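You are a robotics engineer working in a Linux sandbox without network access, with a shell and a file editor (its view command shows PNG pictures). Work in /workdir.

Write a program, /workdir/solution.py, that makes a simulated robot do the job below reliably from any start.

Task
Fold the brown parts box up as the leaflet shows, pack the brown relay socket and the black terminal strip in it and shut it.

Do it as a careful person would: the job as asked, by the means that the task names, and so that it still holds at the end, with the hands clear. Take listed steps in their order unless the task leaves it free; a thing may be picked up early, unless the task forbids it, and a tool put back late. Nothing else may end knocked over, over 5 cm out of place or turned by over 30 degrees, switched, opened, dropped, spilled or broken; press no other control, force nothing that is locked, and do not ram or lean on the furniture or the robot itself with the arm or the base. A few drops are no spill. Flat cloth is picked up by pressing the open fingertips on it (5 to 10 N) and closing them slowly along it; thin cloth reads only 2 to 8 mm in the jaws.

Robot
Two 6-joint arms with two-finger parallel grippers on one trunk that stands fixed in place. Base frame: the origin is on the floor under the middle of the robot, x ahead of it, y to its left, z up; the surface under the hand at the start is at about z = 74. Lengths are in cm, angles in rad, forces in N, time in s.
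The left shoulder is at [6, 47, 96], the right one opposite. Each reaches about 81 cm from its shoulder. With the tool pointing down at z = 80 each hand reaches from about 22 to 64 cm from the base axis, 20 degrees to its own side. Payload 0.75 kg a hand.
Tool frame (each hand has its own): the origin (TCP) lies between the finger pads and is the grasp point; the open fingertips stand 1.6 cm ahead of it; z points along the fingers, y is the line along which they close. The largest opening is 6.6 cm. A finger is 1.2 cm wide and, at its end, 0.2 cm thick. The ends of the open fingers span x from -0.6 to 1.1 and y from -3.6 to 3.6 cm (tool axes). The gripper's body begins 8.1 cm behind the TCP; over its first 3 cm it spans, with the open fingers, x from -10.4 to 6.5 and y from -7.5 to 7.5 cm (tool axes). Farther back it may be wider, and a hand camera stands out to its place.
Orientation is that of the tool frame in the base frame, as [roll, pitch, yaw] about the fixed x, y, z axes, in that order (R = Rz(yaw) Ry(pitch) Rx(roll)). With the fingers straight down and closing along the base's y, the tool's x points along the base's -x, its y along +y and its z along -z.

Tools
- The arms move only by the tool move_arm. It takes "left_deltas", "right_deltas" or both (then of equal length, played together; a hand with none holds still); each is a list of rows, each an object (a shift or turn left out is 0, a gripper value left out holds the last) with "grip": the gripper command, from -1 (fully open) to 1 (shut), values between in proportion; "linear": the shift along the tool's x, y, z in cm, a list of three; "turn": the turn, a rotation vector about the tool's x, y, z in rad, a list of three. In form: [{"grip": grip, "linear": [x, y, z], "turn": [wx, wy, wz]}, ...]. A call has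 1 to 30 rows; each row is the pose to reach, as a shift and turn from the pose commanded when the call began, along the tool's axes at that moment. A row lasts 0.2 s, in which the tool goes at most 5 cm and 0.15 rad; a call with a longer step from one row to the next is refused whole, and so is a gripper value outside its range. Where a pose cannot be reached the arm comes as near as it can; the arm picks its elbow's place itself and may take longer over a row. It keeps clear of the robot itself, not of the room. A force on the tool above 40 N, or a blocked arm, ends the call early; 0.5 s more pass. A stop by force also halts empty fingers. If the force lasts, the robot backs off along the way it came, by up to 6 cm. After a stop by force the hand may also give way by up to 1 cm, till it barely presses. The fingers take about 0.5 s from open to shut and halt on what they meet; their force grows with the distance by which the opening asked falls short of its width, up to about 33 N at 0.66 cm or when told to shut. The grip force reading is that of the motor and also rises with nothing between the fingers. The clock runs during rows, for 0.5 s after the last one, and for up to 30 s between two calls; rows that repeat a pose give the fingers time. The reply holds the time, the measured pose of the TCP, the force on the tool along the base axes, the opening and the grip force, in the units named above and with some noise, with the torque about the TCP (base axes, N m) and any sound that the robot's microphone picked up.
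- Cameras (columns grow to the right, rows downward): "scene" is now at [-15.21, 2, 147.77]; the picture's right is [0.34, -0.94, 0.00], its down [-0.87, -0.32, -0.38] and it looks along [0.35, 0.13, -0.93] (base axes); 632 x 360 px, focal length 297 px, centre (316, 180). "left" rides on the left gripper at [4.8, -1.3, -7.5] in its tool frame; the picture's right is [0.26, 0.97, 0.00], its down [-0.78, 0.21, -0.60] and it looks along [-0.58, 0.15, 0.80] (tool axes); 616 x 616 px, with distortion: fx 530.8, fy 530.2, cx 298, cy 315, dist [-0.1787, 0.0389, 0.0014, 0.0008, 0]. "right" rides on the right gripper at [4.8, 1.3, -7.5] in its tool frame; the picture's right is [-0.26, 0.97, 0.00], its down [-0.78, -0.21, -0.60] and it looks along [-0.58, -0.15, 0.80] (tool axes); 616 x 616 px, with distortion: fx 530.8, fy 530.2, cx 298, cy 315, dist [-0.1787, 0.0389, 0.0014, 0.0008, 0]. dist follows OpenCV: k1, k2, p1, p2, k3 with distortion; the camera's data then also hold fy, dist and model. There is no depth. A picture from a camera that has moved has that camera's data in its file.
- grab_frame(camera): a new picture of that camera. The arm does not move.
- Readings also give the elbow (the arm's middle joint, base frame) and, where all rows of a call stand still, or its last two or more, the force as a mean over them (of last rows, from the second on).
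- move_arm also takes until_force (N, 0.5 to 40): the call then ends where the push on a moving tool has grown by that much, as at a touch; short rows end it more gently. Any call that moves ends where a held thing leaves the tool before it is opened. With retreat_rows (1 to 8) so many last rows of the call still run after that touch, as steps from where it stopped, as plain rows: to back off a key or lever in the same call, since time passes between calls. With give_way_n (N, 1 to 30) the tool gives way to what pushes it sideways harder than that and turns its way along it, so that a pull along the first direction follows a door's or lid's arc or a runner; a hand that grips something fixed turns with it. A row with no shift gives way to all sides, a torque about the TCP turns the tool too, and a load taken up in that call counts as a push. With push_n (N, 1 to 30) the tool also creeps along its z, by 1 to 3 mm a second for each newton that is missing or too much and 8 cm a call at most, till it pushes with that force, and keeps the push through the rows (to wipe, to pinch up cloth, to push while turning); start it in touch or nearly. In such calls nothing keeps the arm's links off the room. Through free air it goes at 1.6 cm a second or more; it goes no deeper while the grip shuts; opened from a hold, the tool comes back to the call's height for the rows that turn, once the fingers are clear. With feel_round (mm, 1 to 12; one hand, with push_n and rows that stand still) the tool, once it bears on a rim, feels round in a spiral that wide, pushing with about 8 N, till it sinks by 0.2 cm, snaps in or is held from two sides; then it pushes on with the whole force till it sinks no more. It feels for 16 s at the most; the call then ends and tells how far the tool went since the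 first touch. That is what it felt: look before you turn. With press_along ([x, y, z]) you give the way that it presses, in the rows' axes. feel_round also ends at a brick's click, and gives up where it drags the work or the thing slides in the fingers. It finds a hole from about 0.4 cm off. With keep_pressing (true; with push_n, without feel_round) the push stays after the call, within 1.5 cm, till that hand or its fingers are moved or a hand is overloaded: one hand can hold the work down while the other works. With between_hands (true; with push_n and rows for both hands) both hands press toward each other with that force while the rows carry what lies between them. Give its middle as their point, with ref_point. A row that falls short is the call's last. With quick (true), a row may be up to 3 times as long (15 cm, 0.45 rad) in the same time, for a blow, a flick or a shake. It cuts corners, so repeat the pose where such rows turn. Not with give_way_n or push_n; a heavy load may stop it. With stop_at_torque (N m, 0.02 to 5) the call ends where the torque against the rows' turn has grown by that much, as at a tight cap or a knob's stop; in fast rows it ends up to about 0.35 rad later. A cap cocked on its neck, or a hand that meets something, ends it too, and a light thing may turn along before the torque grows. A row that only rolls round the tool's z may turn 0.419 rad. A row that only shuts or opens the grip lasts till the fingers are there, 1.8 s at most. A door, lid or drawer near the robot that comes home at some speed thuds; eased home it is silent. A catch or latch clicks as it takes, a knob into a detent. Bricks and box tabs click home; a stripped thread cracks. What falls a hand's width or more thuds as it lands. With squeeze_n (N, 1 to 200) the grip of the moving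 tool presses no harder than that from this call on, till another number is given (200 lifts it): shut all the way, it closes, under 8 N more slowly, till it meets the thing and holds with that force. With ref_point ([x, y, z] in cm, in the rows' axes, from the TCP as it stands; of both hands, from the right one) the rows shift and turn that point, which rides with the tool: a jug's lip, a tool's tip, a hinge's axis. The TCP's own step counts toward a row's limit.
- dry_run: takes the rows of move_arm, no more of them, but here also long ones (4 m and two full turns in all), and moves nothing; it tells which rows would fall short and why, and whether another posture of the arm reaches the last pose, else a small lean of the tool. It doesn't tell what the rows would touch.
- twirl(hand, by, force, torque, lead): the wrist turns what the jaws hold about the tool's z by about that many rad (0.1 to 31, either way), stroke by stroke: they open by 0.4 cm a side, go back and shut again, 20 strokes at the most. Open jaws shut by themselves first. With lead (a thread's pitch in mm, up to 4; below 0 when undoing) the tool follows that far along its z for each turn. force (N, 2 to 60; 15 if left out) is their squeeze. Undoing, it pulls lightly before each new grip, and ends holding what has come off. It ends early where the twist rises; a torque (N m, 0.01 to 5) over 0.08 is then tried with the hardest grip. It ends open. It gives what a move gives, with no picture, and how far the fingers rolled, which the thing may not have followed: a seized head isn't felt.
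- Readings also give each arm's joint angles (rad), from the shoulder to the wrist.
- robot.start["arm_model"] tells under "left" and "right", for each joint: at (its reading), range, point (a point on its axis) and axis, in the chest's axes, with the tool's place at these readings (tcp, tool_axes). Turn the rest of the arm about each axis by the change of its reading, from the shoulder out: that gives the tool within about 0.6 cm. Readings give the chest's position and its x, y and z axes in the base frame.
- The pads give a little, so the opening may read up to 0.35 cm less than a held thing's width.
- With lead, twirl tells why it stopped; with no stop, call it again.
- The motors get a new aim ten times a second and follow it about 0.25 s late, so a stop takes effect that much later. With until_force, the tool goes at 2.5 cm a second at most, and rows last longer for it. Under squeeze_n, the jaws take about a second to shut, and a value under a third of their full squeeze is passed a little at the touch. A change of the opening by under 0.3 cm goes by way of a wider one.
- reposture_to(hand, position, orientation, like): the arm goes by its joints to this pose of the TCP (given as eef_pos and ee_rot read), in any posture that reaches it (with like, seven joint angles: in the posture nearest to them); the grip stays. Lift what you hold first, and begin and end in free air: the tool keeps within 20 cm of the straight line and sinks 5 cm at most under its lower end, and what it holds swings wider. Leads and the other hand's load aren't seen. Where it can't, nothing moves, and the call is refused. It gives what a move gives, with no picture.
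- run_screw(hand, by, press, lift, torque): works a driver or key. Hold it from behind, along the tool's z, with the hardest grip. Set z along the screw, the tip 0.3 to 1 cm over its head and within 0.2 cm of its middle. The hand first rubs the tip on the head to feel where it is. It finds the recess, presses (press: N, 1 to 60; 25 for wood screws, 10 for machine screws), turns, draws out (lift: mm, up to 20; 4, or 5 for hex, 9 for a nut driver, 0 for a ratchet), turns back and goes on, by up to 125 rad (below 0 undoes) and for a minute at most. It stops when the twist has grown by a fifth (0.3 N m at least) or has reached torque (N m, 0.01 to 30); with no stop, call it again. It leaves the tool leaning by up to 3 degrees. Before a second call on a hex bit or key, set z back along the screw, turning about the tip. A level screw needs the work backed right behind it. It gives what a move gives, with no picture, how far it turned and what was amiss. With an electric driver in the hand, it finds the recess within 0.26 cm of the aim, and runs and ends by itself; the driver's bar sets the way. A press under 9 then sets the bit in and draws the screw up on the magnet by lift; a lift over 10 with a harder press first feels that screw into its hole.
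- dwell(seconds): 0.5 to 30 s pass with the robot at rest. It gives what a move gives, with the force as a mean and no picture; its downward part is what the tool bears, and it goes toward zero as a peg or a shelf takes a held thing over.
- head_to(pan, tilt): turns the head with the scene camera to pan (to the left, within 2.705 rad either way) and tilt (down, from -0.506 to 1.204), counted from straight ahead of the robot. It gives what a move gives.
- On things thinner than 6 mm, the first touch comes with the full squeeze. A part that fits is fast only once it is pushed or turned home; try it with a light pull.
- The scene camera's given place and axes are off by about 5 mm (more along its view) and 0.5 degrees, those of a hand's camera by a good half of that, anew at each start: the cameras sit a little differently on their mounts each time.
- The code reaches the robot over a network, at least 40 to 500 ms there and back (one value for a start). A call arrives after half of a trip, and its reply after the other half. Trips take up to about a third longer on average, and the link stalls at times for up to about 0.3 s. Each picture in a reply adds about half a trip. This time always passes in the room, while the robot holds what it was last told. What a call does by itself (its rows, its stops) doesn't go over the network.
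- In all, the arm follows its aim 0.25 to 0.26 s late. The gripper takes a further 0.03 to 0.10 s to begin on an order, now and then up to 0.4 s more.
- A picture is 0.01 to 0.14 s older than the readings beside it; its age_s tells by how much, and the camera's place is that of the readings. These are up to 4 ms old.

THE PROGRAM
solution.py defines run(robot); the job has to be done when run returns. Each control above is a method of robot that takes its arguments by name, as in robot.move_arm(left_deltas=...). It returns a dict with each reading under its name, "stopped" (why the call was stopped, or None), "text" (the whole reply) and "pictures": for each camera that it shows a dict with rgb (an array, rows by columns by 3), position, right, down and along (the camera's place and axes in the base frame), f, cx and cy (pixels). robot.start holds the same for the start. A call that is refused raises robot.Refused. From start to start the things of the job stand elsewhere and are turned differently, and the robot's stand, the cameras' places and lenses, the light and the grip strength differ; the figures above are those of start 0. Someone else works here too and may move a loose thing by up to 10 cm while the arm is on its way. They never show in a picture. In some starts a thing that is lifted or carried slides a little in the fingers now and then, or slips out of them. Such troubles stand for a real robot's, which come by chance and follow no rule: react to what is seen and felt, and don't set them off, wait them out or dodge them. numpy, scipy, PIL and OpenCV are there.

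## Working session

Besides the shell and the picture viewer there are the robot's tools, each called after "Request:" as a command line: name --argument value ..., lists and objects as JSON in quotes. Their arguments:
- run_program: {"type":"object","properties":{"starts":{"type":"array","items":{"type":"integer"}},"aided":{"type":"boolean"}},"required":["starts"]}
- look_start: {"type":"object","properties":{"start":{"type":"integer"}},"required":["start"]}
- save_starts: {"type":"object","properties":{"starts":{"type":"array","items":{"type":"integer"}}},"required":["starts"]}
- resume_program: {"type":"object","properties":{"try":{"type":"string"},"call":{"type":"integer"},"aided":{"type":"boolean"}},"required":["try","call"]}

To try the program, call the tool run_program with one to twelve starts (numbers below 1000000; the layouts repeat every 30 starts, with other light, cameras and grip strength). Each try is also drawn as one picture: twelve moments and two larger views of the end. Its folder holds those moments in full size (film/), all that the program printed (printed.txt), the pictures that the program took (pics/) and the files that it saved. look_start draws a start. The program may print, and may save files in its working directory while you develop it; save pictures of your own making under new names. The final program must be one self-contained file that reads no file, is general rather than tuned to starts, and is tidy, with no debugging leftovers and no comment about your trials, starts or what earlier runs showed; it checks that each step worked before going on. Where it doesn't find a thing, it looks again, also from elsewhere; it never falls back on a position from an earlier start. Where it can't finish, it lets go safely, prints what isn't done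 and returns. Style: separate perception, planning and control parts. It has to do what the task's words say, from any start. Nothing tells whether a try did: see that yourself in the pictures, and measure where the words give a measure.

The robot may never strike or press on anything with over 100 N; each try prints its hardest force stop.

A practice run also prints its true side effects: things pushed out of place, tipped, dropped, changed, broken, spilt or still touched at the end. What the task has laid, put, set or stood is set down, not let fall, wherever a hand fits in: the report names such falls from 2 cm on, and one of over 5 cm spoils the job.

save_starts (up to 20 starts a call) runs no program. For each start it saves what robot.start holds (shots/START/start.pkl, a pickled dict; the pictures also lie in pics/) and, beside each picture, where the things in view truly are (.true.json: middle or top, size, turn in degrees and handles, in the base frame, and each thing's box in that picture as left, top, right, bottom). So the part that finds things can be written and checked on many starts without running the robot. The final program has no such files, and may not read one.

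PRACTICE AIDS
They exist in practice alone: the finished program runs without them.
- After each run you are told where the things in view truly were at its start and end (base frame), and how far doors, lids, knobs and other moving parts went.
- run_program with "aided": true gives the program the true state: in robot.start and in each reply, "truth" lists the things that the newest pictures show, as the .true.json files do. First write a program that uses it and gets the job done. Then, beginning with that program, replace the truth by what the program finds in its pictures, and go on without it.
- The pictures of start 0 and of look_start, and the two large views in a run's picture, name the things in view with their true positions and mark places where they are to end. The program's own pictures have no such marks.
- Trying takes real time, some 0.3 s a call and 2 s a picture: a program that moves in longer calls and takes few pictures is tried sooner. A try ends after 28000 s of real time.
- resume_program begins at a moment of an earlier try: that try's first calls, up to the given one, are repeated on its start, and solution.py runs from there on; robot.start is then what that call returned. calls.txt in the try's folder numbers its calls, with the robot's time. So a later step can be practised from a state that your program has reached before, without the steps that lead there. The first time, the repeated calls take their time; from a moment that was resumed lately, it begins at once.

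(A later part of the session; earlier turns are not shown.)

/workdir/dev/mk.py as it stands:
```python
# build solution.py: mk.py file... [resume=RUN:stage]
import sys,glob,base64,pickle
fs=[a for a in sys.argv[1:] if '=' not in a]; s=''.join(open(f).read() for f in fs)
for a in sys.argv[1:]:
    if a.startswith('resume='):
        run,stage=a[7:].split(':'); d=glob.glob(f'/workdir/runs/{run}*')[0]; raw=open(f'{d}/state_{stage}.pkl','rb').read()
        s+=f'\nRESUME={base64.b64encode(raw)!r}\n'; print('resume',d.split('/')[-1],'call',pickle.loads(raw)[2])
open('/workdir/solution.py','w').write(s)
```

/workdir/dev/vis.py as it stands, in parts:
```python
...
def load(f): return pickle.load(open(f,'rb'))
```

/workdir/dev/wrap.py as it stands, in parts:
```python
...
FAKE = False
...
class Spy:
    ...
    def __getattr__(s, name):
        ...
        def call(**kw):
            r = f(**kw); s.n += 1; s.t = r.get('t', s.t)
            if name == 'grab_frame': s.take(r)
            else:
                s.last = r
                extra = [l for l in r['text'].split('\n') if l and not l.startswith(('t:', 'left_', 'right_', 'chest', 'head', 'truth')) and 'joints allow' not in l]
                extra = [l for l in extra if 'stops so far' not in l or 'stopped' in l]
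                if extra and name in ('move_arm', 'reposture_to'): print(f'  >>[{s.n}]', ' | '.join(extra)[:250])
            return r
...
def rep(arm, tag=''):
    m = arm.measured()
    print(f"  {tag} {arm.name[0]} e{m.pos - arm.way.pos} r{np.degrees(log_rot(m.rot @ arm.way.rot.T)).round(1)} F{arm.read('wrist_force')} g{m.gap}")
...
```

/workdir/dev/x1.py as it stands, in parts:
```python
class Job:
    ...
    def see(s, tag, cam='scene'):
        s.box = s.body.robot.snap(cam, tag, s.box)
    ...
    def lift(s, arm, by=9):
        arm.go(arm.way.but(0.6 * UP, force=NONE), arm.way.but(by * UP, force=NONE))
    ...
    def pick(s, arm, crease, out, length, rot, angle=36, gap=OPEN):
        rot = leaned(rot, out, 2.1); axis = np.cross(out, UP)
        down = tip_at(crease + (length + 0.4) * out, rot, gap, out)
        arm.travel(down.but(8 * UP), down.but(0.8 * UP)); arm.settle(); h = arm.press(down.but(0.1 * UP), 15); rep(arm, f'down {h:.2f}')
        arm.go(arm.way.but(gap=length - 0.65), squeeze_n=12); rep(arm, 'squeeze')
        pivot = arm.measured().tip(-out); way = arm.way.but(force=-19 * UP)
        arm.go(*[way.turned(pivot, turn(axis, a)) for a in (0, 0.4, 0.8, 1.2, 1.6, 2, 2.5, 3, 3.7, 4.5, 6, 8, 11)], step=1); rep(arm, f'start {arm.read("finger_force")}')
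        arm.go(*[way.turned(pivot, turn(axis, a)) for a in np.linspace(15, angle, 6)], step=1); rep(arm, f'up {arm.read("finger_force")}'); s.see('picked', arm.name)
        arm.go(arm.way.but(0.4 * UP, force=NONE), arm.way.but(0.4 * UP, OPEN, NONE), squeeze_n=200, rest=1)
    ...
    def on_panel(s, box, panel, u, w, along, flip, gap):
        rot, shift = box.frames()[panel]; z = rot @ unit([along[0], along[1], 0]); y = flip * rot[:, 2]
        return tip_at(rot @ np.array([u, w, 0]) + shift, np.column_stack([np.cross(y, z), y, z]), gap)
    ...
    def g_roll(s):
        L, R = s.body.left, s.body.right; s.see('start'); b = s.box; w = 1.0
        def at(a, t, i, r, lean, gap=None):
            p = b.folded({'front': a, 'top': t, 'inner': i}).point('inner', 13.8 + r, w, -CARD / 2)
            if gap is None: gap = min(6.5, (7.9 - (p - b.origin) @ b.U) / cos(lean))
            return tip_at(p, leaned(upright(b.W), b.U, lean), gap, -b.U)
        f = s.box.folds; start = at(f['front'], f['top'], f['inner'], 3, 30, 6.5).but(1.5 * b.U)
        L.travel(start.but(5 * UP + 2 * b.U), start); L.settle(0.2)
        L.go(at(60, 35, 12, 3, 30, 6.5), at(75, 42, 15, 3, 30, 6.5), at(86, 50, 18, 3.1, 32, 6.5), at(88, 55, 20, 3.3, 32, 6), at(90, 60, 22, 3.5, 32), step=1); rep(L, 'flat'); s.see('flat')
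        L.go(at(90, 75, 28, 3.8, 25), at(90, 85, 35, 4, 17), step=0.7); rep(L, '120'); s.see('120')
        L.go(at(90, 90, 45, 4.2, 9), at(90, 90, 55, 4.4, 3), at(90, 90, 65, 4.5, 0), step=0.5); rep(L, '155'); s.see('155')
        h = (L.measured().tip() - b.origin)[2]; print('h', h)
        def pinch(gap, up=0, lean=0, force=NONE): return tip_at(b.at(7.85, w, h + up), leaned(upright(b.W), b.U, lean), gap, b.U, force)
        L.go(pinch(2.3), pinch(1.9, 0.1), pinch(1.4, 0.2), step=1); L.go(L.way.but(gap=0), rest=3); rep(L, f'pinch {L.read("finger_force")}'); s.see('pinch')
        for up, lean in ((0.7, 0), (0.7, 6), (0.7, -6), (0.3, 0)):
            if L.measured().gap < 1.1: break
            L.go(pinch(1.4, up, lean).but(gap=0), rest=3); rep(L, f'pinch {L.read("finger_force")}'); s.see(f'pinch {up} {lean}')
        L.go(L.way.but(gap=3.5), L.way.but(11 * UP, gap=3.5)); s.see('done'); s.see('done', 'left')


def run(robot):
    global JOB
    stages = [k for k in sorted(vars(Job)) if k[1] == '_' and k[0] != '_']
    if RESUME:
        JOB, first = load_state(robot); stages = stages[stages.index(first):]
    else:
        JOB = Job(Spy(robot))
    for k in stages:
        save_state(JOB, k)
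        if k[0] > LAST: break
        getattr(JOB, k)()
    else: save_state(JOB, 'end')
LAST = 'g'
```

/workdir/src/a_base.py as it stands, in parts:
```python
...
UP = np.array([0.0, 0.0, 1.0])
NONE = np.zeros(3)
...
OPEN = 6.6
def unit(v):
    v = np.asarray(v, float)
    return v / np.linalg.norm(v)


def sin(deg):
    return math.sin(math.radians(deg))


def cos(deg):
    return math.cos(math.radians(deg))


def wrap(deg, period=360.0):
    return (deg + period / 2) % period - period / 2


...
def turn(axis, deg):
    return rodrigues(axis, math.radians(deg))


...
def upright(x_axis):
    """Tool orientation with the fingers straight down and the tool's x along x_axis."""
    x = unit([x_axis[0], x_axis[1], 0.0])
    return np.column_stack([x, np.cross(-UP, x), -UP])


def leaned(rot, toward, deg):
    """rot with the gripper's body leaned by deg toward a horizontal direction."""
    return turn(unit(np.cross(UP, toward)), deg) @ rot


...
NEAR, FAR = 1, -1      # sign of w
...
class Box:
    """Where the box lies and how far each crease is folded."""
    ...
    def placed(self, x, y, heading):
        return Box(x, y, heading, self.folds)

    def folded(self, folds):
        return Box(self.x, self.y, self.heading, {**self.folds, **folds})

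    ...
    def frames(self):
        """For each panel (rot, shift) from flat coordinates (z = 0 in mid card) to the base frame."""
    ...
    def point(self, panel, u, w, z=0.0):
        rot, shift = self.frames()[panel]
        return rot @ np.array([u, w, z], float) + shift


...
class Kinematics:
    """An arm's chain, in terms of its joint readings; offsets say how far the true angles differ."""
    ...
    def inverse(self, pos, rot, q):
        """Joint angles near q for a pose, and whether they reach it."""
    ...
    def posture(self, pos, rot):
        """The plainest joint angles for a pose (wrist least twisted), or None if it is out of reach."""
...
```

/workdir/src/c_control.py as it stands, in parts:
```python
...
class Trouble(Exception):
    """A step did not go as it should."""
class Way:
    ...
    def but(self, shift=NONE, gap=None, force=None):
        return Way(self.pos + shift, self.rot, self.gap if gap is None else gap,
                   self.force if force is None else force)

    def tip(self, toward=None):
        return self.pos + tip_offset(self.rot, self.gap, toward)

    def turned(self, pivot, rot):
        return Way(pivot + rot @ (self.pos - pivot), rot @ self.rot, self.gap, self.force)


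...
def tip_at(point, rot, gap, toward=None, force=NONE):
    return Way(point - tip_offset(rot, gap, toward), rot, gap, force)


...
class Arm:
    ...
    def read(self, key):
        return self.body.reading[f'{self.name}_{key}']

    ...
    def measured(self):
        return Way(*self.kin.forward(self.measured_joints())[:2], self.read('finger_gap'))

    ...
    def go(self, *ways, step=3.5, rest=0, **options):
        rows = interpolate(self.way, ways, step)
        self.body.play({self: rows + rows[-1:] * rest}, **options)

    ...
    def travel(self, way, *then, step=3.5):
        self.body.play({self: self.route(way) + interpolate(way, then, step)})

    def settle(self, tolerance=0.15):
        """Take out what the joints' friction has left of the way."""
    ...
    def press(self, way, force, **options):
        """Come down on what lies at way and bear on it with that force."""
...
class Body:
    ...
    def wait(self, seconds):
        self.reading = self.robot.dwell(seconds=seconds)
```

View /workdir/tmp/s.png

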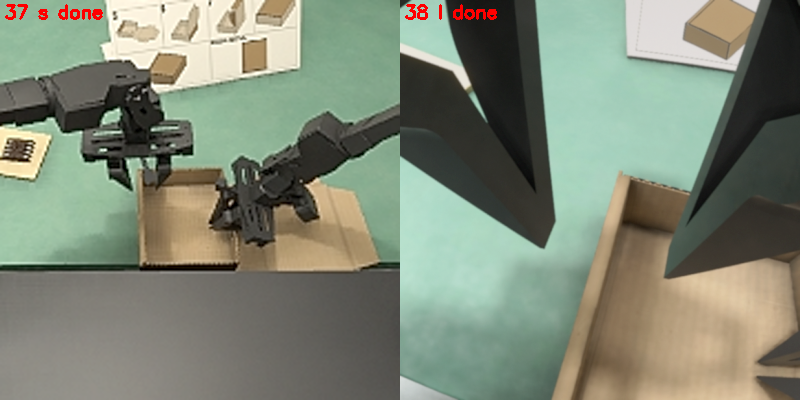

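```bash
cd /workdir; python3 - <<'E'
s=open('dev/x1.py').read()
i=s.index("        L.go(pinch(2.3), pinch(1.9, 0.1)"); j=s.index("\n\ndef run(robot)")
s=s[:i]+'''        L.go(pinch(2.3), pinch(1.9, 0.2, 2), pinch(1.4, 0.5, 5), step=1); L.go(L.way.but(gap=0), rest=3); rep(L, f'pinch {L.read("finger_force")}'); s.see('pinch')
        for up, lean in ((0.7, 8), (0.7, 0), (0.7, 8), (0.3, 0)):
            if L.measured().gap < 1.1: break
            L.go(pinch(1.2, up, lean).but(gap=0), rest=3); rep(L, f'pinch {L.read("finger_force")}'); s.see(f'pinch {up} {lean}')
        top = tip_at(b.at(7.25, w, 5.9), upright(b.W), 0.3)
        L.go(L.way.but(gap=2.5), top.but(1.2 * UP, 2.5), top.but(1.2 * UP)); L.settle(); print(L.press(top, 15)); s.see('pressed'); s.lift(L, 2); s.see('seated')
    def wall(s, box, gap, tilt=0):
        way = tip_at(box.at(7.33, 3, 2.5), leaned(upright(box.W), box.W, 15), gap)
        return way.turned(box.at(7.8, 0, 0), turn(box.W, tilt))
    def flap_way(s, box, gap):
        return s.on_panel(box, 'flap', -29.3, 0, (1, 0), -1, gap)
    def h_back(s):
        L, R = s.body.left, s.body.right; b = s.box
        L.go(s.wall(b, 3).but(4.5 * UP), s.wall(b, 3)); L.go(s.wall(b, 0)); s.lift(R, 12)
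        b = s.box = b.placed(38, b.y, 90)
        def under(a, gap): return tip_at(b.folded({'back': a}).point('flap', -29.3, 0, -0.15), leaned(upright(b.W), -b.U, 58), gap, -UP)
        R.travel(under(3, OPEN).but(-6 * b.U + 10 * UP), under(3, OPEN).but(-6 * b.U))
        L.go(s.wall(b, 0), step=1.5); L.settle(); s.see('carried')
        L.go(s.wall(b, 0, 8)); s.see('tilted'); print(s.body.robot.T['brown parts box lid flap']['centre'] if not FAKE else '')
        R.go(under(3, OPEN), step=1.5); L.go(s.wall(b, 0), s.wall(b, 0).but(force=-6 * UP)); s.see('down')
        R.go(*[under(a, np.interp(a, (8, 32), (OPEN, 1.2))) for a in range(8, 33, 6)], *[s.flap_way(b.folded({'back': a}), 1.0) for a in range(38, 95, 7)], step=2.5); rep(R); s.see('up')
        s.body.wait(4)
        last = s.flap_way(b.folded({'back': 54}), 4)
        R.go(*[s.flap_way(b.folded({'back': a}), 1.0) for a in range(88, 60, -7)], last, last.but(-6 * last.rot[:, 2])); s.box.folds['back'] = 52; s.see('back')
    def wing(s, side, top=120):
        R = s.body.right; b = s.box; name = ('wing', side); beta = 20
        def at(a, gap): return s.on_panel(b.folded({name: a}), name, -22.6, side * 11.7, (cos(beta), -side * sin(beta)), -side, gap)
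        start = at(0, 4); R.travel(start.but(-6 * start.rot[:, 2]), start); R.settle(0.25); R.go(at(0, 0.33))
        R.go(*[at(a, 0.33) for a in np.linspace(0, top, 20)[1:]]); rep(R, 'round'); s.see('round'); s.body.wait(2)
        last = at(72, 2.5)
        R.go(at(top - 10, 0.8), *[at(a, 1.4) for a in np.linspace(top - 17, 80, 5)], last, last.but(-8 * last.rot[:, 2])); s.box.folds[name] = 70; s.see('wing')
    def i_wings(s):
        s.wing(NEAR); s.wing(FAR)
    def j_flap(s, top=115):
        R = s.body.right; b = s.box
        def at(a, gap): return s.flap_way(b.folded({'flap': a, 'back': np.interp(a, (0, 70), (b.folds['back'], 35))}), gap)
        start = at(0, 4); R.travel(start.but(-7 * start.rot[:, 2]), start); R.settle(0.25); R.go(at(0, 0.33))
        R.go(*[at(a, 0.33) for a in np.linspace(0, top, 20)[1:]]); rep(R, 'round'); s.see('round'); s.body.wait(2)
        last = at(70, 2.5)
        R.go(at(top - 10, 0.8), *[at(a, 1.4) for a in np.linspace(top - 17, 80, 5)], last, last.but(-8 * last.rot[:, 2])); s.box.folds['flap'] = 70; s.see('flap')
'''+s[j:]
s=s.replace("LAST = 'g'","LAST = 'j'")
s=s.replace("rep(L, 'flat'); s.see('flat')\n        L.go(at(90, 75","\n        L.go(at(90, 75").replace("; rep(L, '120'); s.see('120')","").replace("step=1); \n","step=1)\n")
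open('dev/x1.py','w').write(s)
E
python3 dev/mk.py src/a_base.py src/c_control.py dev/wrap.py dev/x1.py; FOOT=60 python3 dev/dry.py 24 | tail -22
```

```text
== f_raise call 118 t228
!! 97 drag<f_raise r~eNb:d405=1.4 r~eFb:d405=1.4
== g_roll call 136 t255
!! 100 g_roll l~in:rail=0.8
!! 101 g_roll l~in:rail=1.0
!! 102 g_roll l~in:rail=1.0
!! 103 g_roll l~in:rail=1.1
!! 104 g_roll l~in:rail=1.1
== h_back call 150 t270
!! 107 h_back l~in:rail=1.3 l~plat:cam=1.3
!! 108 h_back l~in:rail=1.3 l~plat:cam=1.3
!! 111 h_back l~in:rail=1.3
!! 112 h_back l~in:rail=0.7
!! 114 h_back l~in:rail=0.8
Traceback (most recent call last):
  File "/workdir/dev/dry.py", line 71, in <module>
  File "<string>", line 678, in run
  File "<string>", line 646, in h_back
  File "<string>", line 345, in go
  File "<string>", line 398, in play
sol.Trouble: the right hand cannot reach
```

```bash
cd /workdir; sed -n 646p solution.py | cut -c1-160; python3 - <<'E'
exec(open('src/a_base.py').read()); exec(open('src/c_control.py').read())
import pickle
np.set_printoptions(precision=2,suppress=True,linewidth=200)
st=pickle.load(open('shots/24/start.pkl','rb')); K=Kinematics(st['arm_model']['right']); print(K.limits.T)
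b=Box(38,-10,90)
for flip in (1,-1):
    rot,sh=b.folded({'back':38}).frames()['flap']; z=rot@[1,0,0]; y=flip*rot[:,2]; print(flip,np.cross(y,z))
print(upright(b.W)[:,0])
for sx in (1,-1):
  for a in (3,20,32):
    w=tip_at(b.folded({'back': a}).point('flap', -29.3, 0, -0.15), leaned(upright(sx*b.W), -b.U, 58), 4, -UP); print(sx,a,K.posture(w.pos,w.rot))
E
```

```text
        R.go(*[under(a, np.interp(a, (8, 32), (OPEN, 1.2))) for a in range(8, 33, 6)], *[s.flap_way(b.folded({'back': a}), 1.0) for a in range(38, 95, 7)], step
[[-3.05 -1.82  0.03 -3.05 -1.83 -3.05]
 [ 3.05  1.22  3.11  3.05  2.2   3.05]]
1 [-1.  0.  0.]
-1 [ 1. -0.  0.]
[-1.  0.  0.]
1 3 [-0.29  0.65  2.12  1.1   1.15 -1.18]
1 20 [-0.25  0.45  2.17  1.07  1.21 -1.03]
1 32 [-0.19  0.32  2.19  1.08  1.24 -0.9 ]
-1 3 [-0.29  0.64  2.15  1.1   1.14  1.94]
-1 20 [-0.26  0.44  2.19  1.07  1.21  2.1 ]
-1 32 [-0.2   0.3   2.21  1.08  1.23  2.23]
```

```bash
cd /workdir; sed -i "s/'flap', -29.3, 0, (1, 0), -1, gap/'flap', -29.3, 0, (1, 0), 1, gap/; s/L.go(L.way.but(gap=2.5), top.but(1.2 \* UP, 2.5)/s.box.folds.update(front=90, top=90, inner=90); L.go(L.way.but(gap=2.5), top.but(1.2 * UP, 2.5)/" dev/x1.py; python3 dev/mk.py src/a_base.py src/c_control.py dev/wrap.py dev/x1.py; FOOT=60 python3 dev/dry.py 24 | sed -n '/h_back/,$p'
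```

```text
== h_back call 150 t270
!! 107 h_back l~plat:cam=1.3
!! 108 h_back l~plat:cam=1.3
== i_wings call 166 t295
!! 117 travel<wing r~fl:cam=0.8
!! 118 wing<i_wings r~fl:cam=0.8
Traceback (most recent call last):
  File "/workdir/dev/dry.py", line 71, in <module>
  File "<string>", line 678, in run
  File "<string>", line 658, in i_wings
  File "<string>", line 654, in wing
  File "<string>", line 345, in go
  File "<string>", line 398, in play
sol.Trouble: the right hand cannot reach
```

```bash
cd /workdir; cat > tmp/w.py <<'E'
exec(open('src/a_base.py').read()); exec(open('src/c_control.py').read())
import pickle
np.set_printoptions(precision=1,suppress=True,linewidth=200)
st=pickle.load(open('shots/24/start.pkl','rb')); K=Kinematics(st['arm_model']['right'])
def on_panel(box, panel, u, w, along, flip, gap):
    rot, shift = box.frames()[panel]; z = rot @ unit([along[0], along[1], 0]); y = flip * rot[:, 2]
    return tip_at(rot @ np.array([u, w, 0]) + shift, np.column_stack([np.cross(y, z), y, z]), gap)
for side in (1,-1):
 for cx,y in ((34,-10),(38,-10),(42,-10)):
  for back,lid in ((52,0),(52,18)):
   for beta in (15,):
    for flip in (1,-1):
      b=Box(cx,y,90).folded({'back':back,'lid':lid}); n=('wing',side)
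      W=[on_panel(b.folded({n:a}),n,-22.6,side*11.7,(cos(beta),-side*sin(beta)),flip*side,1) for a in range(0,121,5)]
      q=K.posture(W[12].pos,W[12].rot); Q=[None]*25
      if q is None: print(side,cx,back,lid,flip,'none'); continue
      for rng in (range(12,25),range(12,-1,-1)):
        qq=q
        for i in rng:
            qq,ok=K.inverse(W[i].pos,W[i].rot,qq)
            if not ok: break
            Q[i]=qq
      ok=[i*5 for i in range(25) if Q[i] is not None]; G=np.array([x for x in Q if x is not None])
      print(side,cx,lid,'cam out' if flip==1 else 'cam in ',ok[0],ok[-1],G[0],G[len(G)//2],G[-1])
E
python3 tmp/w.py
```

```text
1 34 0 cam out 0 120 [ 0.6 -0.4  2.8  1.5  0.4 -0.7] [ 0.7 -0.3  2.6  0.5  0.5  1.4] [ 0.5 -0.1  2.3  0.6  0.9  2.2]
1 34 0 cam in  20 120 [ 0.7 -0.4  2.8  0.9  0.3 -2.8] [ 0.7 -0.2  2.5  0.5  0.6 -1.5] [ 0.5 -0.1  2.3  0.6  0.9 -1. ]
1 34 18 cam out 0 120 [ 1.  -0.3  2.6 -0.   0.4  1. ] [ 1.  -0.1  2.3 -0.1  0.8  2.1] [0.8 0.  2.1 0.2 1.  2.7]
1 34 18 cam in  0 120 [ 1.  -0.3  2.6 -0.1  0.4 -2.1] [ 1.  -0.1  2.3 -0.1  0.8 -1. ] [ 0.8  0.1  2.1  0.2  1.  -0.4]
1 38 0 cam out 0 120 [ 0.5 -0.2  2.7  1.4  0.4 -0.8] [ 0.6 -0.2  2.5  0.5  0.6  1.3] [0.4 0.  2.2 0.6 0.9 2.1]
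1 38 0 cam in  25 120 [ 0.6 -0.3  2.7  0.9  0.4 -2.8] [ 0.6 -0.1  2.4  0.5  0.7 -1.6] [ 0.4  0.   2.2  0.6  0.9 -1. ]
1 38 18 cam out 0 120 [ 0.8 -0.2  2.5  0.1  0.4  0.8] [ 0.9 -0.   2.2 -0.   0.8  1.9] [0.7 0.1 2.  0.2 1.1 2.7]
1 38 18 cam in  0 120 [ 0.8 -0.2  2.5  0.1  0.4 -2.3] [ 0.9 -0.   2.2 -0.   0.8 -1.2] [ 0.7  0.1  2.   0.2  1.1 -0.5]
1 42 0 cam out 0 120 [ 0.4 -0.1  2.6  1.4  0.5 -0.8] [ 0.5 -0.1  2.3  0.6  0.6  1.2] [0.4 0.1 2.1 0.6 1.  2.1]
1 42 0 cam in  25 120 [ 0.5 -0.1  2.5  1.   0.4 -3. ] [ 0.5 -0.   2.3  0.5  0.7 -1.7] [ 0.4  0.2  2.1  0.6  1.  -1. ]
1 42 18 cam out 0 120 [ 0.7 -0.1  2.4  0.2  0.4  0.6] [ 0.8  0.   2.1 -0.   0.8  1.8] [0.6 0.2 1.9 0.2 1.1 2.6]
1 42 18 cam in  0 120 [ 0.7 -0.1  2.4  0.2  0.4 -2.6] [ 0.8  0.   2.1 -0.   0.8 -1.3] [ 0.6  0.2  1.8  0.2  1.1 -0.5]
-1 34 0 cam out 0 120 [0.2 0.5 1.6 0.7 1.3 2.9] [0.3 0.4 1.7 0.5 1.1 2.1] [0.4 0.2 2.  0.5 0.7 1.1]
-1 34 0 cam in  0 120 [ 0.2  0.6  1.6  0.7  1.3 -0.2] [ 0.3  0.4  1.7  0.5  1.1 -1. ] [ 0.4  0.2  2.   0.5  0.7 -2. ]
-1 34 18 cam out 20 120 [0.4 0.5 1.4 0.3 1.3 3. ] [0.5 0.4 1.5 0.1 1.2 2.4] [0.6 0.2 1.8 0.  0.9 1.7]
-1 34 18 cam in  0 120 [0.3 0.5 1.4 0.4 1.3 0.1] [ 0.5  0.5  1.5  0.2  1.3 -0.6] [ 0.6  0.2  1.8  0.   0.9 -1.5]
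-1 38 0 cam out 0 120 [0.1 0.7 1.4 0.7 1.4 3. ] [0.3 0.5 1.5 0.5 1.2 2.1] [0.3 0.3 1.9 0.5 0.8 1.1]
-1 38 0 cam in  0 120 [ 0.1  0.7  1.4  0.7  1.4 -0.2] [ 0.3  0.5  1.5  0.5  1.2 -1. ] [ 0.4  0.3  1.9  0.5  0.8 -2. ]
-1 38 18 cam out 20 120 [0.4 0.7 1.2 0.3 1.4 3. ] [0.5 0.5 1.3 0.1 1.3 2.4] [0.6 0.3 1.7 0.  1.  1.6]
-1 38 18 cam in  0 120 [0.3 0.7 1.2 0.4 1.4 0.2] [ 0.5  0.6  1.3  0.2  1.4 -0.6] [ 0.6  0.3  1.7  0.   1.  -1.5]
-1 42 0 cam out 0 120 [0.1 0.8 1.1 0.7 1.5 3. ] [0.3 0.6 1.3 0.5 1.3 2.2] [0.3 0.4 1.7 0.5 0.8 1.1]
-1 42 0 cam in  0 120 [ 0.1  0.8  1.1  0.7  1.5 -0.1] [ 0.3  0.6  1.3  0.5  1.3 -1. ] [ 0.3  0.4  1.7  0.5  0.8 -2. ]
-1 42 18 cam out 25 120 [0.3 0.8 0.9 0.3 1.6 3. ] [0.5 0.7 1.1 0.1 1.4 2.3] [0.5 0.4 1.5 0.1 1.  1.6]
-1 42 18 cam in  0 120 [0.3 0.8 0.9 0.4 1.6 0.2] [ 0.4  0.7  1.   0.2  1.5 -0.7] [ 0.5  0.4  1.5  0.   1.  -1.6]
```

```bash
cd /workdir; sed -i "s/(cos(beta), -side \* sin(beta)), -side, gap/(cos(beta), -side * sin(beta)), 1, gap/; s/name = ('wing', side); beta = 20/name = ('wing', side); beta = 15 if side == NEAR else 25/" dev/x1.py; python3 dev/mk.py src/a_base.py src/c_control.py dev/wrap.py dev/x1.py; FOOT=60 python3 dev/dry.py 24 | sed -n '/h_back/,$p'; python3 dev/mk.py src/a_base.py src/c_control.py dev/wrap.py dev/x1.py resume=036:g_roll
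```

```text
== h_back call 150 t270
!! 107 h_back l~plat:cam=1.3
!! 108 h_back l~plat:cam=1.3
== i_wings call 166 t295
!! 119 wing<i_wings r~fl:rail=0.1
!! 120 wing<i_wings r~fl:rail=0.1
!! 123 wing<i_wings r~fl:rail=0.9 r~fl:cam=0.9
!! 124 wing<i_wings r~fl:cam=0.9
== j_flap call 180 t322
== end call 187 t335
dry ok t 335.3 calls 128
resume 036_start24 call 161
```

```bash
cd /workdir; sed -i "s/beta = 15 if side == NEAR else 25/beta = 25/" dev/x1.py; python3 dev/mk.py src/a_base.py src/c_control.py dev/wrap.py dev/x1.py; FOOT=60 python3 dev/dry.py 24 | sed -n '/i_wings/,$p'; python3 dev/mk.py src/a_base.py src/c_control.py dev/wrap.py dev/x1.py resume=036:g_roll
```

```text
== i_wings call 166 t295
!! 119 wing<i_wings r~fl:rail=0.4
!! 120 wing<i_wings r~fl:rail=1.2
!! 123 wing<i_wings r~fl:rail=0.9 r~fl:cam=0.9
!! 124 wing<i_wings r~fl:cam=0.9
== j_flap call 180 t323
== end call 187 t336
dry ok t 336.3 calls 128
resume 036_start24 call 161
```

Request:
resume_program --try "036_start24" --call 161 --aided true

```text
start 24: the program crashed; ended at 339 s after 30 calls; force stops 1, the hardest at 42 N; side effects: lot box is still touched; lot box inner is still touched; picture: runs/041_start24/film.png
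truly, at the start (base frame, cm): brown parts box middle [39.2, -4.7, 74.1], turned -178.0 degrees; brown relay socket middle [46.5, 21.1, 75.9], turned 173.0 degrees; brown parts box inside top [39.2, -4.9, 74.3], turned -178.0 degrees; black terminal strip middle [49.0, 31.2, 75.9], turned -112.0 degrees; brown parts box inner wall middle [38.6, 11.8, 74.1], turned to -0.0 degrees (shut 90.0, open 0.0); brown parts box wall top middle [38.7, 8.8, 74.1], turned to -0.0 degrees (shut 90.0, open 0.0); order board middle [47.7, 26.5, 74.5], turned 168.0 degrees; brown parts box front wall middle [38.9, 5.7, 74.1], turned to -0.0 degrees (shut 90.0, open 0.0); brown parts box right side middle [27.3, -5.1, 74.1], turned to -0.0 degrees (shut 90.0, open 0.0); brown parts box back wall middle [39.6, -15.1, 74.1], turned to -0.0 degrees (shut 90.0, open 0.0); brown parts box right front ear middle [27.0, 5.1, 74.1], turned to -0.0 degrees (shut 90.0, open 0.0); brown parts box right back ear middle [27.7, -15.4, 74.1], turned to 0.0 degrees (shut 90.0, open 0.0); brown parts box left front ear middle [50.8, 6.0, 74.1], turned to -0.0 degrees (shut 90.0, open 0.0); brown parts box left side middle [51.2, -4.3, 74.1], turned to -0.0 degrees (shut 90.0, open 0.0); brown parts box left back ear middle [51.5, -14.5, 74.1], turned to 0.0 degrees (shut 90.0, open 0.0); brown parts box lid middle [40.0, -25.0, 74.1], turned to 0.0 degrees (shut 90.0, open 0.0)
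truly, at the end (base frame, cm): brown parts box middle [29.7, -9.7, 74.1], turned -179.0 degrees; brown relay socket middle [46.5, 21.1, 75.9], turned 173.0 degrees; brown parts box inside top [29.7, -9.8, 74.3], turned -179.0 degrees; black terminal strip middle [49.0, 31.2, 75.9], turned -112.0 degrees; brown parts box inner wall middle [29.6, -2.1, 79.6], turned to 63.7 degrees (shut 90.0, open 0.0); brown parts box back wall middle [29.9, -20.1, 74.1], turned to 0.1 degrees (shut 90.0, open 0.0); brown parts box right front ear middle [23.5, -2.4, 76.8], turned to 88.7 degrees (shut 90.0, open 0.0); brown parts box wall top middle [29.6, 0.7, 79.2], turned to 55.3 degrees (shut 90.0, open 0.0); brown parts box left back ear middle [36.0, -17.3, 76.8], turned to 83.0 degrees (shut 90.0, open 0.0); brown parts box right back ear middle [23.7, -17.4, 76.8], turned to 83.8 degrees (shut 90.0, open 0.0); brown parts box front wall middle [29.6, -0.6, 76.5], turned to 58.4 degrees (shut 90.0, open 0.0); brown parts box right side middle [20.6, -9.8, 76.9], turned to 91.5 degrees (shut 90.0, open 0.0); brown parts box left front ear middle [35.8, -2.5, 76.8], turned to 93.5 degrees (shut 90.0, open 0.0); brown parts box left side middle [38.8, -9.6, 76.9], turned to 91.5 degrees (shut 90.0, open 0.0); brown parts box lid middle [30.0, -30.0, 74.2], turned to -0.1 degrees (shut 90.0, open 0.0); brown parts box left lid wing middle [40.8, -30.2, 74.2], turned to 0.1 degrees (shut 90.0, open 0.0)
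truly, parts that move: brown parts box inner wall turns from 90 (shut) to 0 (open) degrees: -0 at the start, -0 to 113.9 on the way, 63.7 at the end; brown parts box wall top turns from 90 (shut) to 0 (open) degrees: -0 at the start, -0 to 98.2 on the way, 55.3 at the end; brown parts box front wall turns from 90 (shut) to 0 (open) degrees: -0 at the start, -0 to 90.6 on the way, 58.4 at the end; brown parts box right side turns from 90 (shut) to 0 (open) degrees: -0 at the start, -0 to 91.5 on the way, 91.5 at the end; brown parts box back wall turns from 90 (shut) to 0 (open) degrees: -0 at the start, -0 to 1.6 on the way, 0.1 at the end; brown parts box right front ear turns from 90 (shut) to 0 (open) degrees: -0 at the start, -0 to 123.8 on the way, 88.7 at the end; brown parts box right back ear turns from 90 (shut) to 0 (open) degrees: 0 at the start, 0 to 83.9 on the way, 83.8 at the end; brown parts box left front ear turns from 90 (shut) to 0 (open) degrees: -0 at the start, -0 to 121.5 on the way, 93.5 at the end
 161 t0
#30 t0 start: (30.2,-9.7,90) fr=48 to=28 in=12 sN=86 eNf=86 eNb=84 sF=92 eFf=93 eFb=83
  >>[166] stopped in row 4 (left hand): the held thing left the tool; the commanded pose is now the measured one
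  155 l e[ 0.45 -0.21  0.77] r[-0.9 -0.5  0.2] F[-1.6, 5.4, 4.0] g2.97
#31 t319 155: (30.2,-9.8,90) fr=90 to=98 in=49 sN=90 eNf=90 eNb=84 sF=91 eFf=92 eFb=83
h 2.3987989012927358
  pinch 33.2 l e[ 0.06 -0.14 -0.27] r[-0.4 -0.   0.2] F[4.5, -8.7, -3.5] g1.44
#32 t322 pinch: (29.9,-9.7,91,tilt1) fr=89 to=78 in=92 sN=90 eNf=90 eNb=84 sF=91 eFf=90 eFb=83
  pinch 32.9 l e[-0.08 -0.09 -0.56] r[0.2 0.  0.3] F[3.5, -9.0, -7.0] g1.22
#33 t324 pinch 0.7 8: (29.8,-9.7,91,tilt1) fr=89 to=72 in=102 sN=90 eNf=90 eNb=84 sF=91 eFf=90 eFb=83
  pinch 30.3 l e[-0.13 -0.01 -0.18] r[-0.1  0.1  0.3] F[-3.1, 6.5, 0.1] g1.11
#34 t325 pinch 0.7 0: (29.8,-9.6,91,tilt1) fr=90 to=70 in=105 ba=2 sN=90 eNf=90 eNb=84 sF=91 eFf=90 eFb=83
  pinch 32.9 l e[-0.14  0.05 -0.56] r[0.5 0.1 0.3] F[4.2, -10.3, -8.0] g0.95
#35 t327 pinch 0.7 8: (29.7,-9.6,91) fr=90 to=66 in=114 sN=90 eNf=90 eNb=84 sF=91 eFf=90 eFb=83
-0.2564781857262233
#36 t333 pressed: (29.7,-9.6,91) fr=51 to=56 in=65 sN=90 eNf=90 eNb=84 sF=91 eFf=90 eFb=83
#37 t334 seated: (29.7,-9.6,91) fr=52 to=56 in=64 sN=90 eNf=88 eNb=84 sF=91 eFf=91 eFb=83
== h_back call 186 t334
  >>[188] stopped in row 1 (left hand): the force on the tool passed its limit at 42 N (the readings are from after the stop); the commanded pose is now the measured one
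Traceback (most recent call last):
  File "solution.py", line 678, in run
    getattr(JOB, k)()
    ~~~~~~~~~~~~~~~^^
  File "solution.py", line 639, in h_back
    L.go(s.wall(b, 3).but(4.5 * UP), s.wall(b, 3)); L.go(s.wall(b, 0)); s.lift(R, 12)
                                                    ~~~~^^^^^^^^^^^^^^
  File "solution.py", line 345, in go
    self.body.play({self: rows + rows[-1:] * rest}, **options)
    ~~~~~~~~~~~~~~^^^^^^^^^^^^^^^^^^^^^^^^^^^^^^^^^^^^^^^^^^^^
  File "solution.py", line 420, in play
    raise Trouble(f'a move ended early: {stopped or "out of reach"}')
<run_path>.Trouble: a move ended early: stopped in row 1 (left hand): the force on the tool passed its limit at 42 N (the readings are from after the stop); the commanded pose is now the measured one
```

```bash
cd /workdir; python3 - <<'E'
s=open('dev/x1.py').read()
i=s.index("        h = (L.measured().tip() - b.origin)[2]"); j=s.index("        top = tip_at(b.at(7.25")
s=s[:i]+'''        def pinch(gap, z, lean=0, force=NONE): return tip_at(b.at(7.85, w, z), leaned(upright(b.W), b.U, lean), gap, b.U, force)
        def tell(tag):
            d = (L.measured().tip(b.U) - b.origin) @ b.rot; rep(L, f'{tag} u{d[0]:.2f} z{d[2]:.2f} f{L.read("finger_force")}'); s.see(tag)
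        L.go(pinch(2.8, 0.8, 0, -6 * UP), step=0.4, rest=2); tell('deep')
        h = (L.measured().tip() - b.origin)[2]
        L.go(pinch(2.3, h + 0.1), pinch(1.5, h + 0.3, 2), step=1); L.go(L.way.but(gap=0), rest=3); tell('pinch')
        for up, lean in ((0.7, 5), (0.5, -2), (0.7, 5), (0.5, -2)):
            if L.measured().gap < 1.0: break
            L.go(pinch(1.1, h + up, lean).but(gap=0), rest=3); tell(f'pinch {up} {lean}')
        L.go(pinch(0.9, h, -2, -10 * UP).but(gap=0), rest=3); tell('push')
        for f in (12, 6):
            L.go(pinch(0.9, 0.6, -2, -12 * UP).but(gap=0), rest=5, squeeze_n=f); tell(f'ease{f}')
        L.go(pinch(1.2, 1.0), pinch(1.8, 1.0).but(0.3 * b.U), rest=2, squeeze_n=200); tell('open')
        if not FAKE and s.box.folds['front'] + s.box.folds['top'] + s.box.folds['inner'] < 262: raise Trouble('not in')
'''+s[j:]
s=s.replace("L.go(L.way.but(gap=2.5), top.but(1.2 * UP, 2.5)","L.go(L.way.but(gap=2.5), top.but(1.2 * UP, 2.5)")
open('dev/x1.py','w').write(s)
s=open('dev/wrap.py').read()
s=s.replace("l.startswith(('t:', 'left_', 'right_', 'chest', 'head', 'truth'))","l.startswith(('t:', 'left_', 'right_', 'chest', 'head', 'truth'))")
open('dev/wrap.py','w').write(s)
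E
python3 dev/mk.py src/a_base.py src/c_control.py dev/wrap.py dev/x1.py; FOOT=60 python3 dev/dry.py 24 | tail -1; python3 dev/mk.py src/a_base.py src/c_control.py dev/wrap.py dev/x1.py resume=036:g_roll
```

```text
dry ok t 343.8 calls 133
resume 036_start24 call 161
```

Request:
resume_program --try "036_start24" --call 161 --aided true

```text
start 24: the program crashed; ended at 381 s after 59 calls; force stops 0; side effects: lot box front is still touched; lot box inner is still touched; picture: runs/042_start24/film.png
truly, at the start (base frame, cm): brown parts box middle [39.2, -4.7, 74.1], turned -178.0 degrees; brown relay socket middle [46.5, 21.1, 75.9], turned 173.0 degrees; brown parts box inside top [39.2, -4.9, 74.3], turned -178.0 degrees; black terminal strip middle [49.0, 31.2, 75.9], turned -112.0 degrees; brown parts box inner wall middle [38.6, 11.8, 74.1], turned to -0.0 degrees (shut 90.0, open 0.0); brown parts box wall top middle [38.7, 8.8, 74.1], turned to -0.0 degrees (shut 90.0, open 0.0); order board middle [47.7, 26.5, 74.5], turned 168.0 degrees; brown parts box front wall middle [38.9, 5.7, 74.1], turned to -0.0 degrees (shut 90.0, open 0.0); brown parts box right side middle [27.3, -5.1, 74.1], turned to -0.0 degrees (shut 90.0, open 0.0); brown parts box back wall middle [39.6, -15.1, 74.1], turned to -0.0 degrees (shut 90.0, open 0.0); brown parts box right front ear middle [27.0, 5.1, 74.1], turned to -0.0 degrees (shut 90.0, open 0.0); brown parts box right back ear middle [27.7, -15.4, 74.1], turned to 0.0 degrees (shut 90.0, open 0.0); brown parts box left front ear middle [50.8, 6.0, 74.1], turned to -0.0 degrees (shut 90.0, open 0.0); brown parts box left side middle [51.2, -4.3, 74.1], turned to -0.0 degrees (shut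 90.0, open 0.0); brown parts box left back ear middle [51.5, -14.5, 74.1], turned to 0.0 degrees (shut 90.0, open 0.0); brown parts box lid middle [40.0, -25.0, 74.1], turned to 0.0 degrees (shut 90.0, open 0.0)
truly, at the end (base frame, cm): brown parts box middle [37.6, -8.9, 74.1], turned 180.0 degrees; brown parts box inside top [37.6, -9.1, 74.3], turned 180.0 degrees; brown parts box inner wall middle [37.6, -1.9, 77.1], turned to 100.7 degrees (shut 90.0, open 0.0); brown parts box front wall middle [37.6, -1.2, 76.9], turned to 89.7 degrees (shut 90.0, open 0.0); brown parts box wall top middle [37.6, -1.6, 79.7], turned to 79.7 degrees (shut 90.0, open 0.0); brown parts box right front ear middle [31.3, -1.6, 76.9], turned to 89.6 degrees (shut 90.0, open 0.0); brown parts box left front ear middle [43.8, -1.6, 76.9], turned to 89.6 degrees (shut 90.0, open 0.0); brown parts box right side middle [28.4, -8.9, 76.9], turned to 89.6 degrees (shut 90.0, open 0.0); brown parts box right lid wing middle [26.7, -27.2, 81.6], turned to 0.1 degrees (shut 90.0, open 0.0); brown parts box lid flap middle [37.5, -34.5, 87.0], turned to 1.4 degrees (shut 90.0, open 0.0); brown parts box left side middle [46.7, -8.9, 76.9], turned to 89.5 degrees (shut 90.0, open 0.0); brown parts box right back ear middle [31.3, -16.5, 76.9], turned to 85.2 degrees (shut 90.0, open 0.0); brown parts box lid middle [37.5, -26.9, 81.5], turned to 1.2 degrees (shut 90.0, open 0.0); brown parts box left back ear middle [43.8, -16.5, 76.9], turned to 85.1 degrees (shut 90.0, open 0.0); brown parts box back wall middle [37.6, -18.8, 75.7], turned to 34.5 degrees (shut 90.0, open 0.0); brown parts box left lid wing middle [48.3, -27.2, 81.7], turned to 0.2 degrees (shut 90.0, open 0.0)
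truly, parts that move: brown parts box inner wall turns from 90 (shut) to 0 (open) degrees: -0 at the start, -0 to 109.6 on the way, 100.7 at the end; brown parts box wall top turns from 90 (shut) to 0 (open) degrees: -0 at the start, -0 to 97 on the way, 79.7 at the end; brown parts box front wall turns from 90 (shut) to 0 (open) degrees: -0 at the start, -0 to 90.6 on the way, 89.7 at the end; brown parts box right side turns from 90 (shut) to 0 (open) degrees: -0 at the start, -0 to 90.2 on the way, 89.6 at the end; brown parts box back wall turns from 90 (shut) to 0 (open) degrees: -0 at the start, -1.6 to 82.5 on the way, 34.5 at the end; brown parts box right front ear turns from 90 (shut) to 0 (open) degrees: -0 at the start, -0 to 93.9 on the way, 89.6 at the end; brown parts box right back ear turns from 90 (shut) to 0 (open) degrees: 0 at the start, 0 to 89.1 on the way, 85.2 at the end; brown parts box left front ear turns from 90 (shut) to 0 (open) degrees: -0 at the start, -0 to 92.8 on the way, 89.6 at the end
.36] r[0.1 0.1 0.2] F[0.1, 0.4, 3.9] g0.84
#35 t330 ease12: (29.9,-9.7,90) fr=90 to=76 in=104 sN=90 eNf=90 eNb=84 sF=91 eFf=90 eFb=83
  ease6 u7.76 z0.24 f18.4 l e[-0.25 -0.06 -0.36] r[0.1 0.1 0.2] F[-0.4, -0.2, 4.4] g0.84
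#36 t332 ease6: (29.9,-9.7,90) fr=90 to=76 in=104 sN=90 eNf=90 eNb=84 sF=91 eFf=90 eFb=83
  open u8.13 z0.84 f0.1 l e[-0.13 -0.07 -0.16] r[ 0.4  0.2 -0.2] F[2.7, -5.3, -1.9] g1.88
#37 t333 open: (29.9,-9.7,90) fr=90 to=78 in=101 sN=90 eNf=90 eNb=84 sF=91 eFf=90 eFb=83
-0.8092600096997273
#38 t341 pressed: (29.4,-9.1,89) fr=90 to=80 in=101 sN=90 eNf=90 eNb=84 sF=91 eFf=90 eFb=83
#39 t342 seated: (29.5,-9.1,88,tilt6) fr=90 to=78 in=101 ba=6 sN=90 eNf=90 eNb=84 sF=91 eFf=90 eFb=83
== h_back call 197 t342
#40 t356 carried: (37.5,-9.1,90) fr=90 to=79 in=102 sN=90 eNf=90 eNb=84 sF=91 eFf=90 eFb=83
#41 t357 tilted: (37.2,-9.2,90,tilt8) fr=90 to=79 in=102 ba=-2 sN=90 eNf=90 eNb=84 sF=91 eFf=90 eFb=83
[37.1, -38.8, 78.5]
#42 t360 down: (37.7,-8.9,90) fr=90 to=79 in=102 ba=3 li=2 sN=90 eNf=90 eNb=84 sF=91 eFf=90 eFb=83
   r e[-0.02 -0.09  0.05] r[ 0.1  0.1 -0.3] F[-3.3, -4.0, -0.8] g0.97
#43 t366 up: (37.6,-9.0,90,tilt1) fr=90 to=80 in=101 ba=81 li=13 fl=2 sN=90 eNf=90 eNb=89 sF=90 eFf=90 eFb=89
#44 t373 back: (37.6,-9.0,90,tilt1) fr=90 to=80 in=101 ba=35 sN=90 eNf=90 eNb=85 sF=90 eFf=90 eFb=85
== i_wings call 216 t373
  >>[217] right hand out of reach, approached as far as the arm can: row 24 (row 24: the arm would meet the robot's body; short by 1.0 cm and 0.035 rad)
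Traceback (most recent call last):
  File "solution.py", line 686, in run
    getattr(JOB, k)()
    ~~~~~~~~~~~~~~~^^
  File "solution.py", line 666, in i_wings
    s.wing(NEAR); s.wing(FAR)
    ~~~~~~^^^^^^
  File "solution.py", line 661, in wing
    start = at(0, 4); R.travel(start.but(-6 * start.rot[:, 2]), start); R.settle(0.25); R.go(at(0, 0.33))
                      ~~~~~~~~^^^^^^^^^^^^^^^^^^^^^^^^^^^^^^^^^^^^^^^^
  File "solution.py", line 359, in travel
    self.body.play({self: self.route(way) + interpolate(way, then, step)})
    ~~~~~~~~~~~~~~^^^^^^^^^^^^^^^^^^^^^^^^^^^^^^^^^^^^^^^^^^^^^^^^^^^^^^^^
  File "solution.py", line 420, in play
    raise Trouble(f'a move ended early: {stopped or "out of reach"}')
<run_path>.Trouble: a move ended early: out of reach
```

```bash
cd /workdir; head -16 runs/042_start24/printed.txt; python3 dev/show.py 042 32 37 38 39 41 42 43 44
```

```text
== g_roll call 161 t0
#30 t0 start: (30.2,-9.7,90) fr=48 to=28 in=12 sN=86 eNf=86 eNb=84 sF=92 eFf=93 eFb=83
  >>[166] stopped in row 4 (left hand): the held thing left the tool; the commanded pose is now the measured one
  155 l e[ 0.36 -0.13  0.59] r[-0.6 -0.4  0.3] F[-3.3, 7.2, 7.0] g2.97
#31 t318 155: (30.2,-9.7,90) fr=89 to=97 in=52 sN=90 eNf=90 eNb=84 sF=91 eFf=90 eFb=83
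  >>[172] stopped in row 5 (left hand): the held thing left the tool; the commanded pose is now the measured one
  deep u7.99 z0.18 f2.9 l e[-0.19  0.1  -0.63] r[0.3 0.3 0.1] F[5.6, -13.1, -4.0] g2.86
#32 t323 deep: (30.0,-9.7,90) fr=89 to=97 in=63 sN=90 eNf=90 eNb=84 sF=91 eFf=90 eFb=83
  pinch u7.75 z0.25 f19.1 l e[-0.26  0.21 -0.24] r[0.6 0.2 0.1] F[-0.1, -1.1, -1.9] g0.84
#33 t326 pinch: (29.9,-9.7,90) fr=90 to=70 in=110 sN=90 eNf=90 eNb=84 sF=91 eFf=90 eFb=83
  push u7.77 z0.25 f18.9 l e[-0.23 -0.05  0.07] r[-0.1  0.2  0.3] F[-3.3, 6.6, 14.9] g0.84
#34 t328 push: (29.9,-9.7,90) fr=90 to=76 in=105 sN=90 eNf=90 eNb=84 sF=91 eFf=90 eFb=83
  ease12 u7.77 z0.24 f18.5 l e[-0.25 -0.05 -0.36] r[0.1 0.1 0.2] F[0.1, 0.4, 3.9] g0.84
#35 t330 ease12: (29.9,-9.7,90) fr=90 to=76 in=104 sN=90 eNf=90 eNb=84 sF=91 eFf=90 eFb=83
  ease6 u7.76 z0.24 f18.4 l e[-0.25 -0.06 -0.36] r[0.1 0.1 0.2] F[-0.4, -0.2, 4.4] g0.84
#36 t332 ease6: (29.9,-9.7,90) fr=90 to=76 in=104 sN=90 eNf=90 eNb=84 sF=91 eFf=90 eFb=83
```

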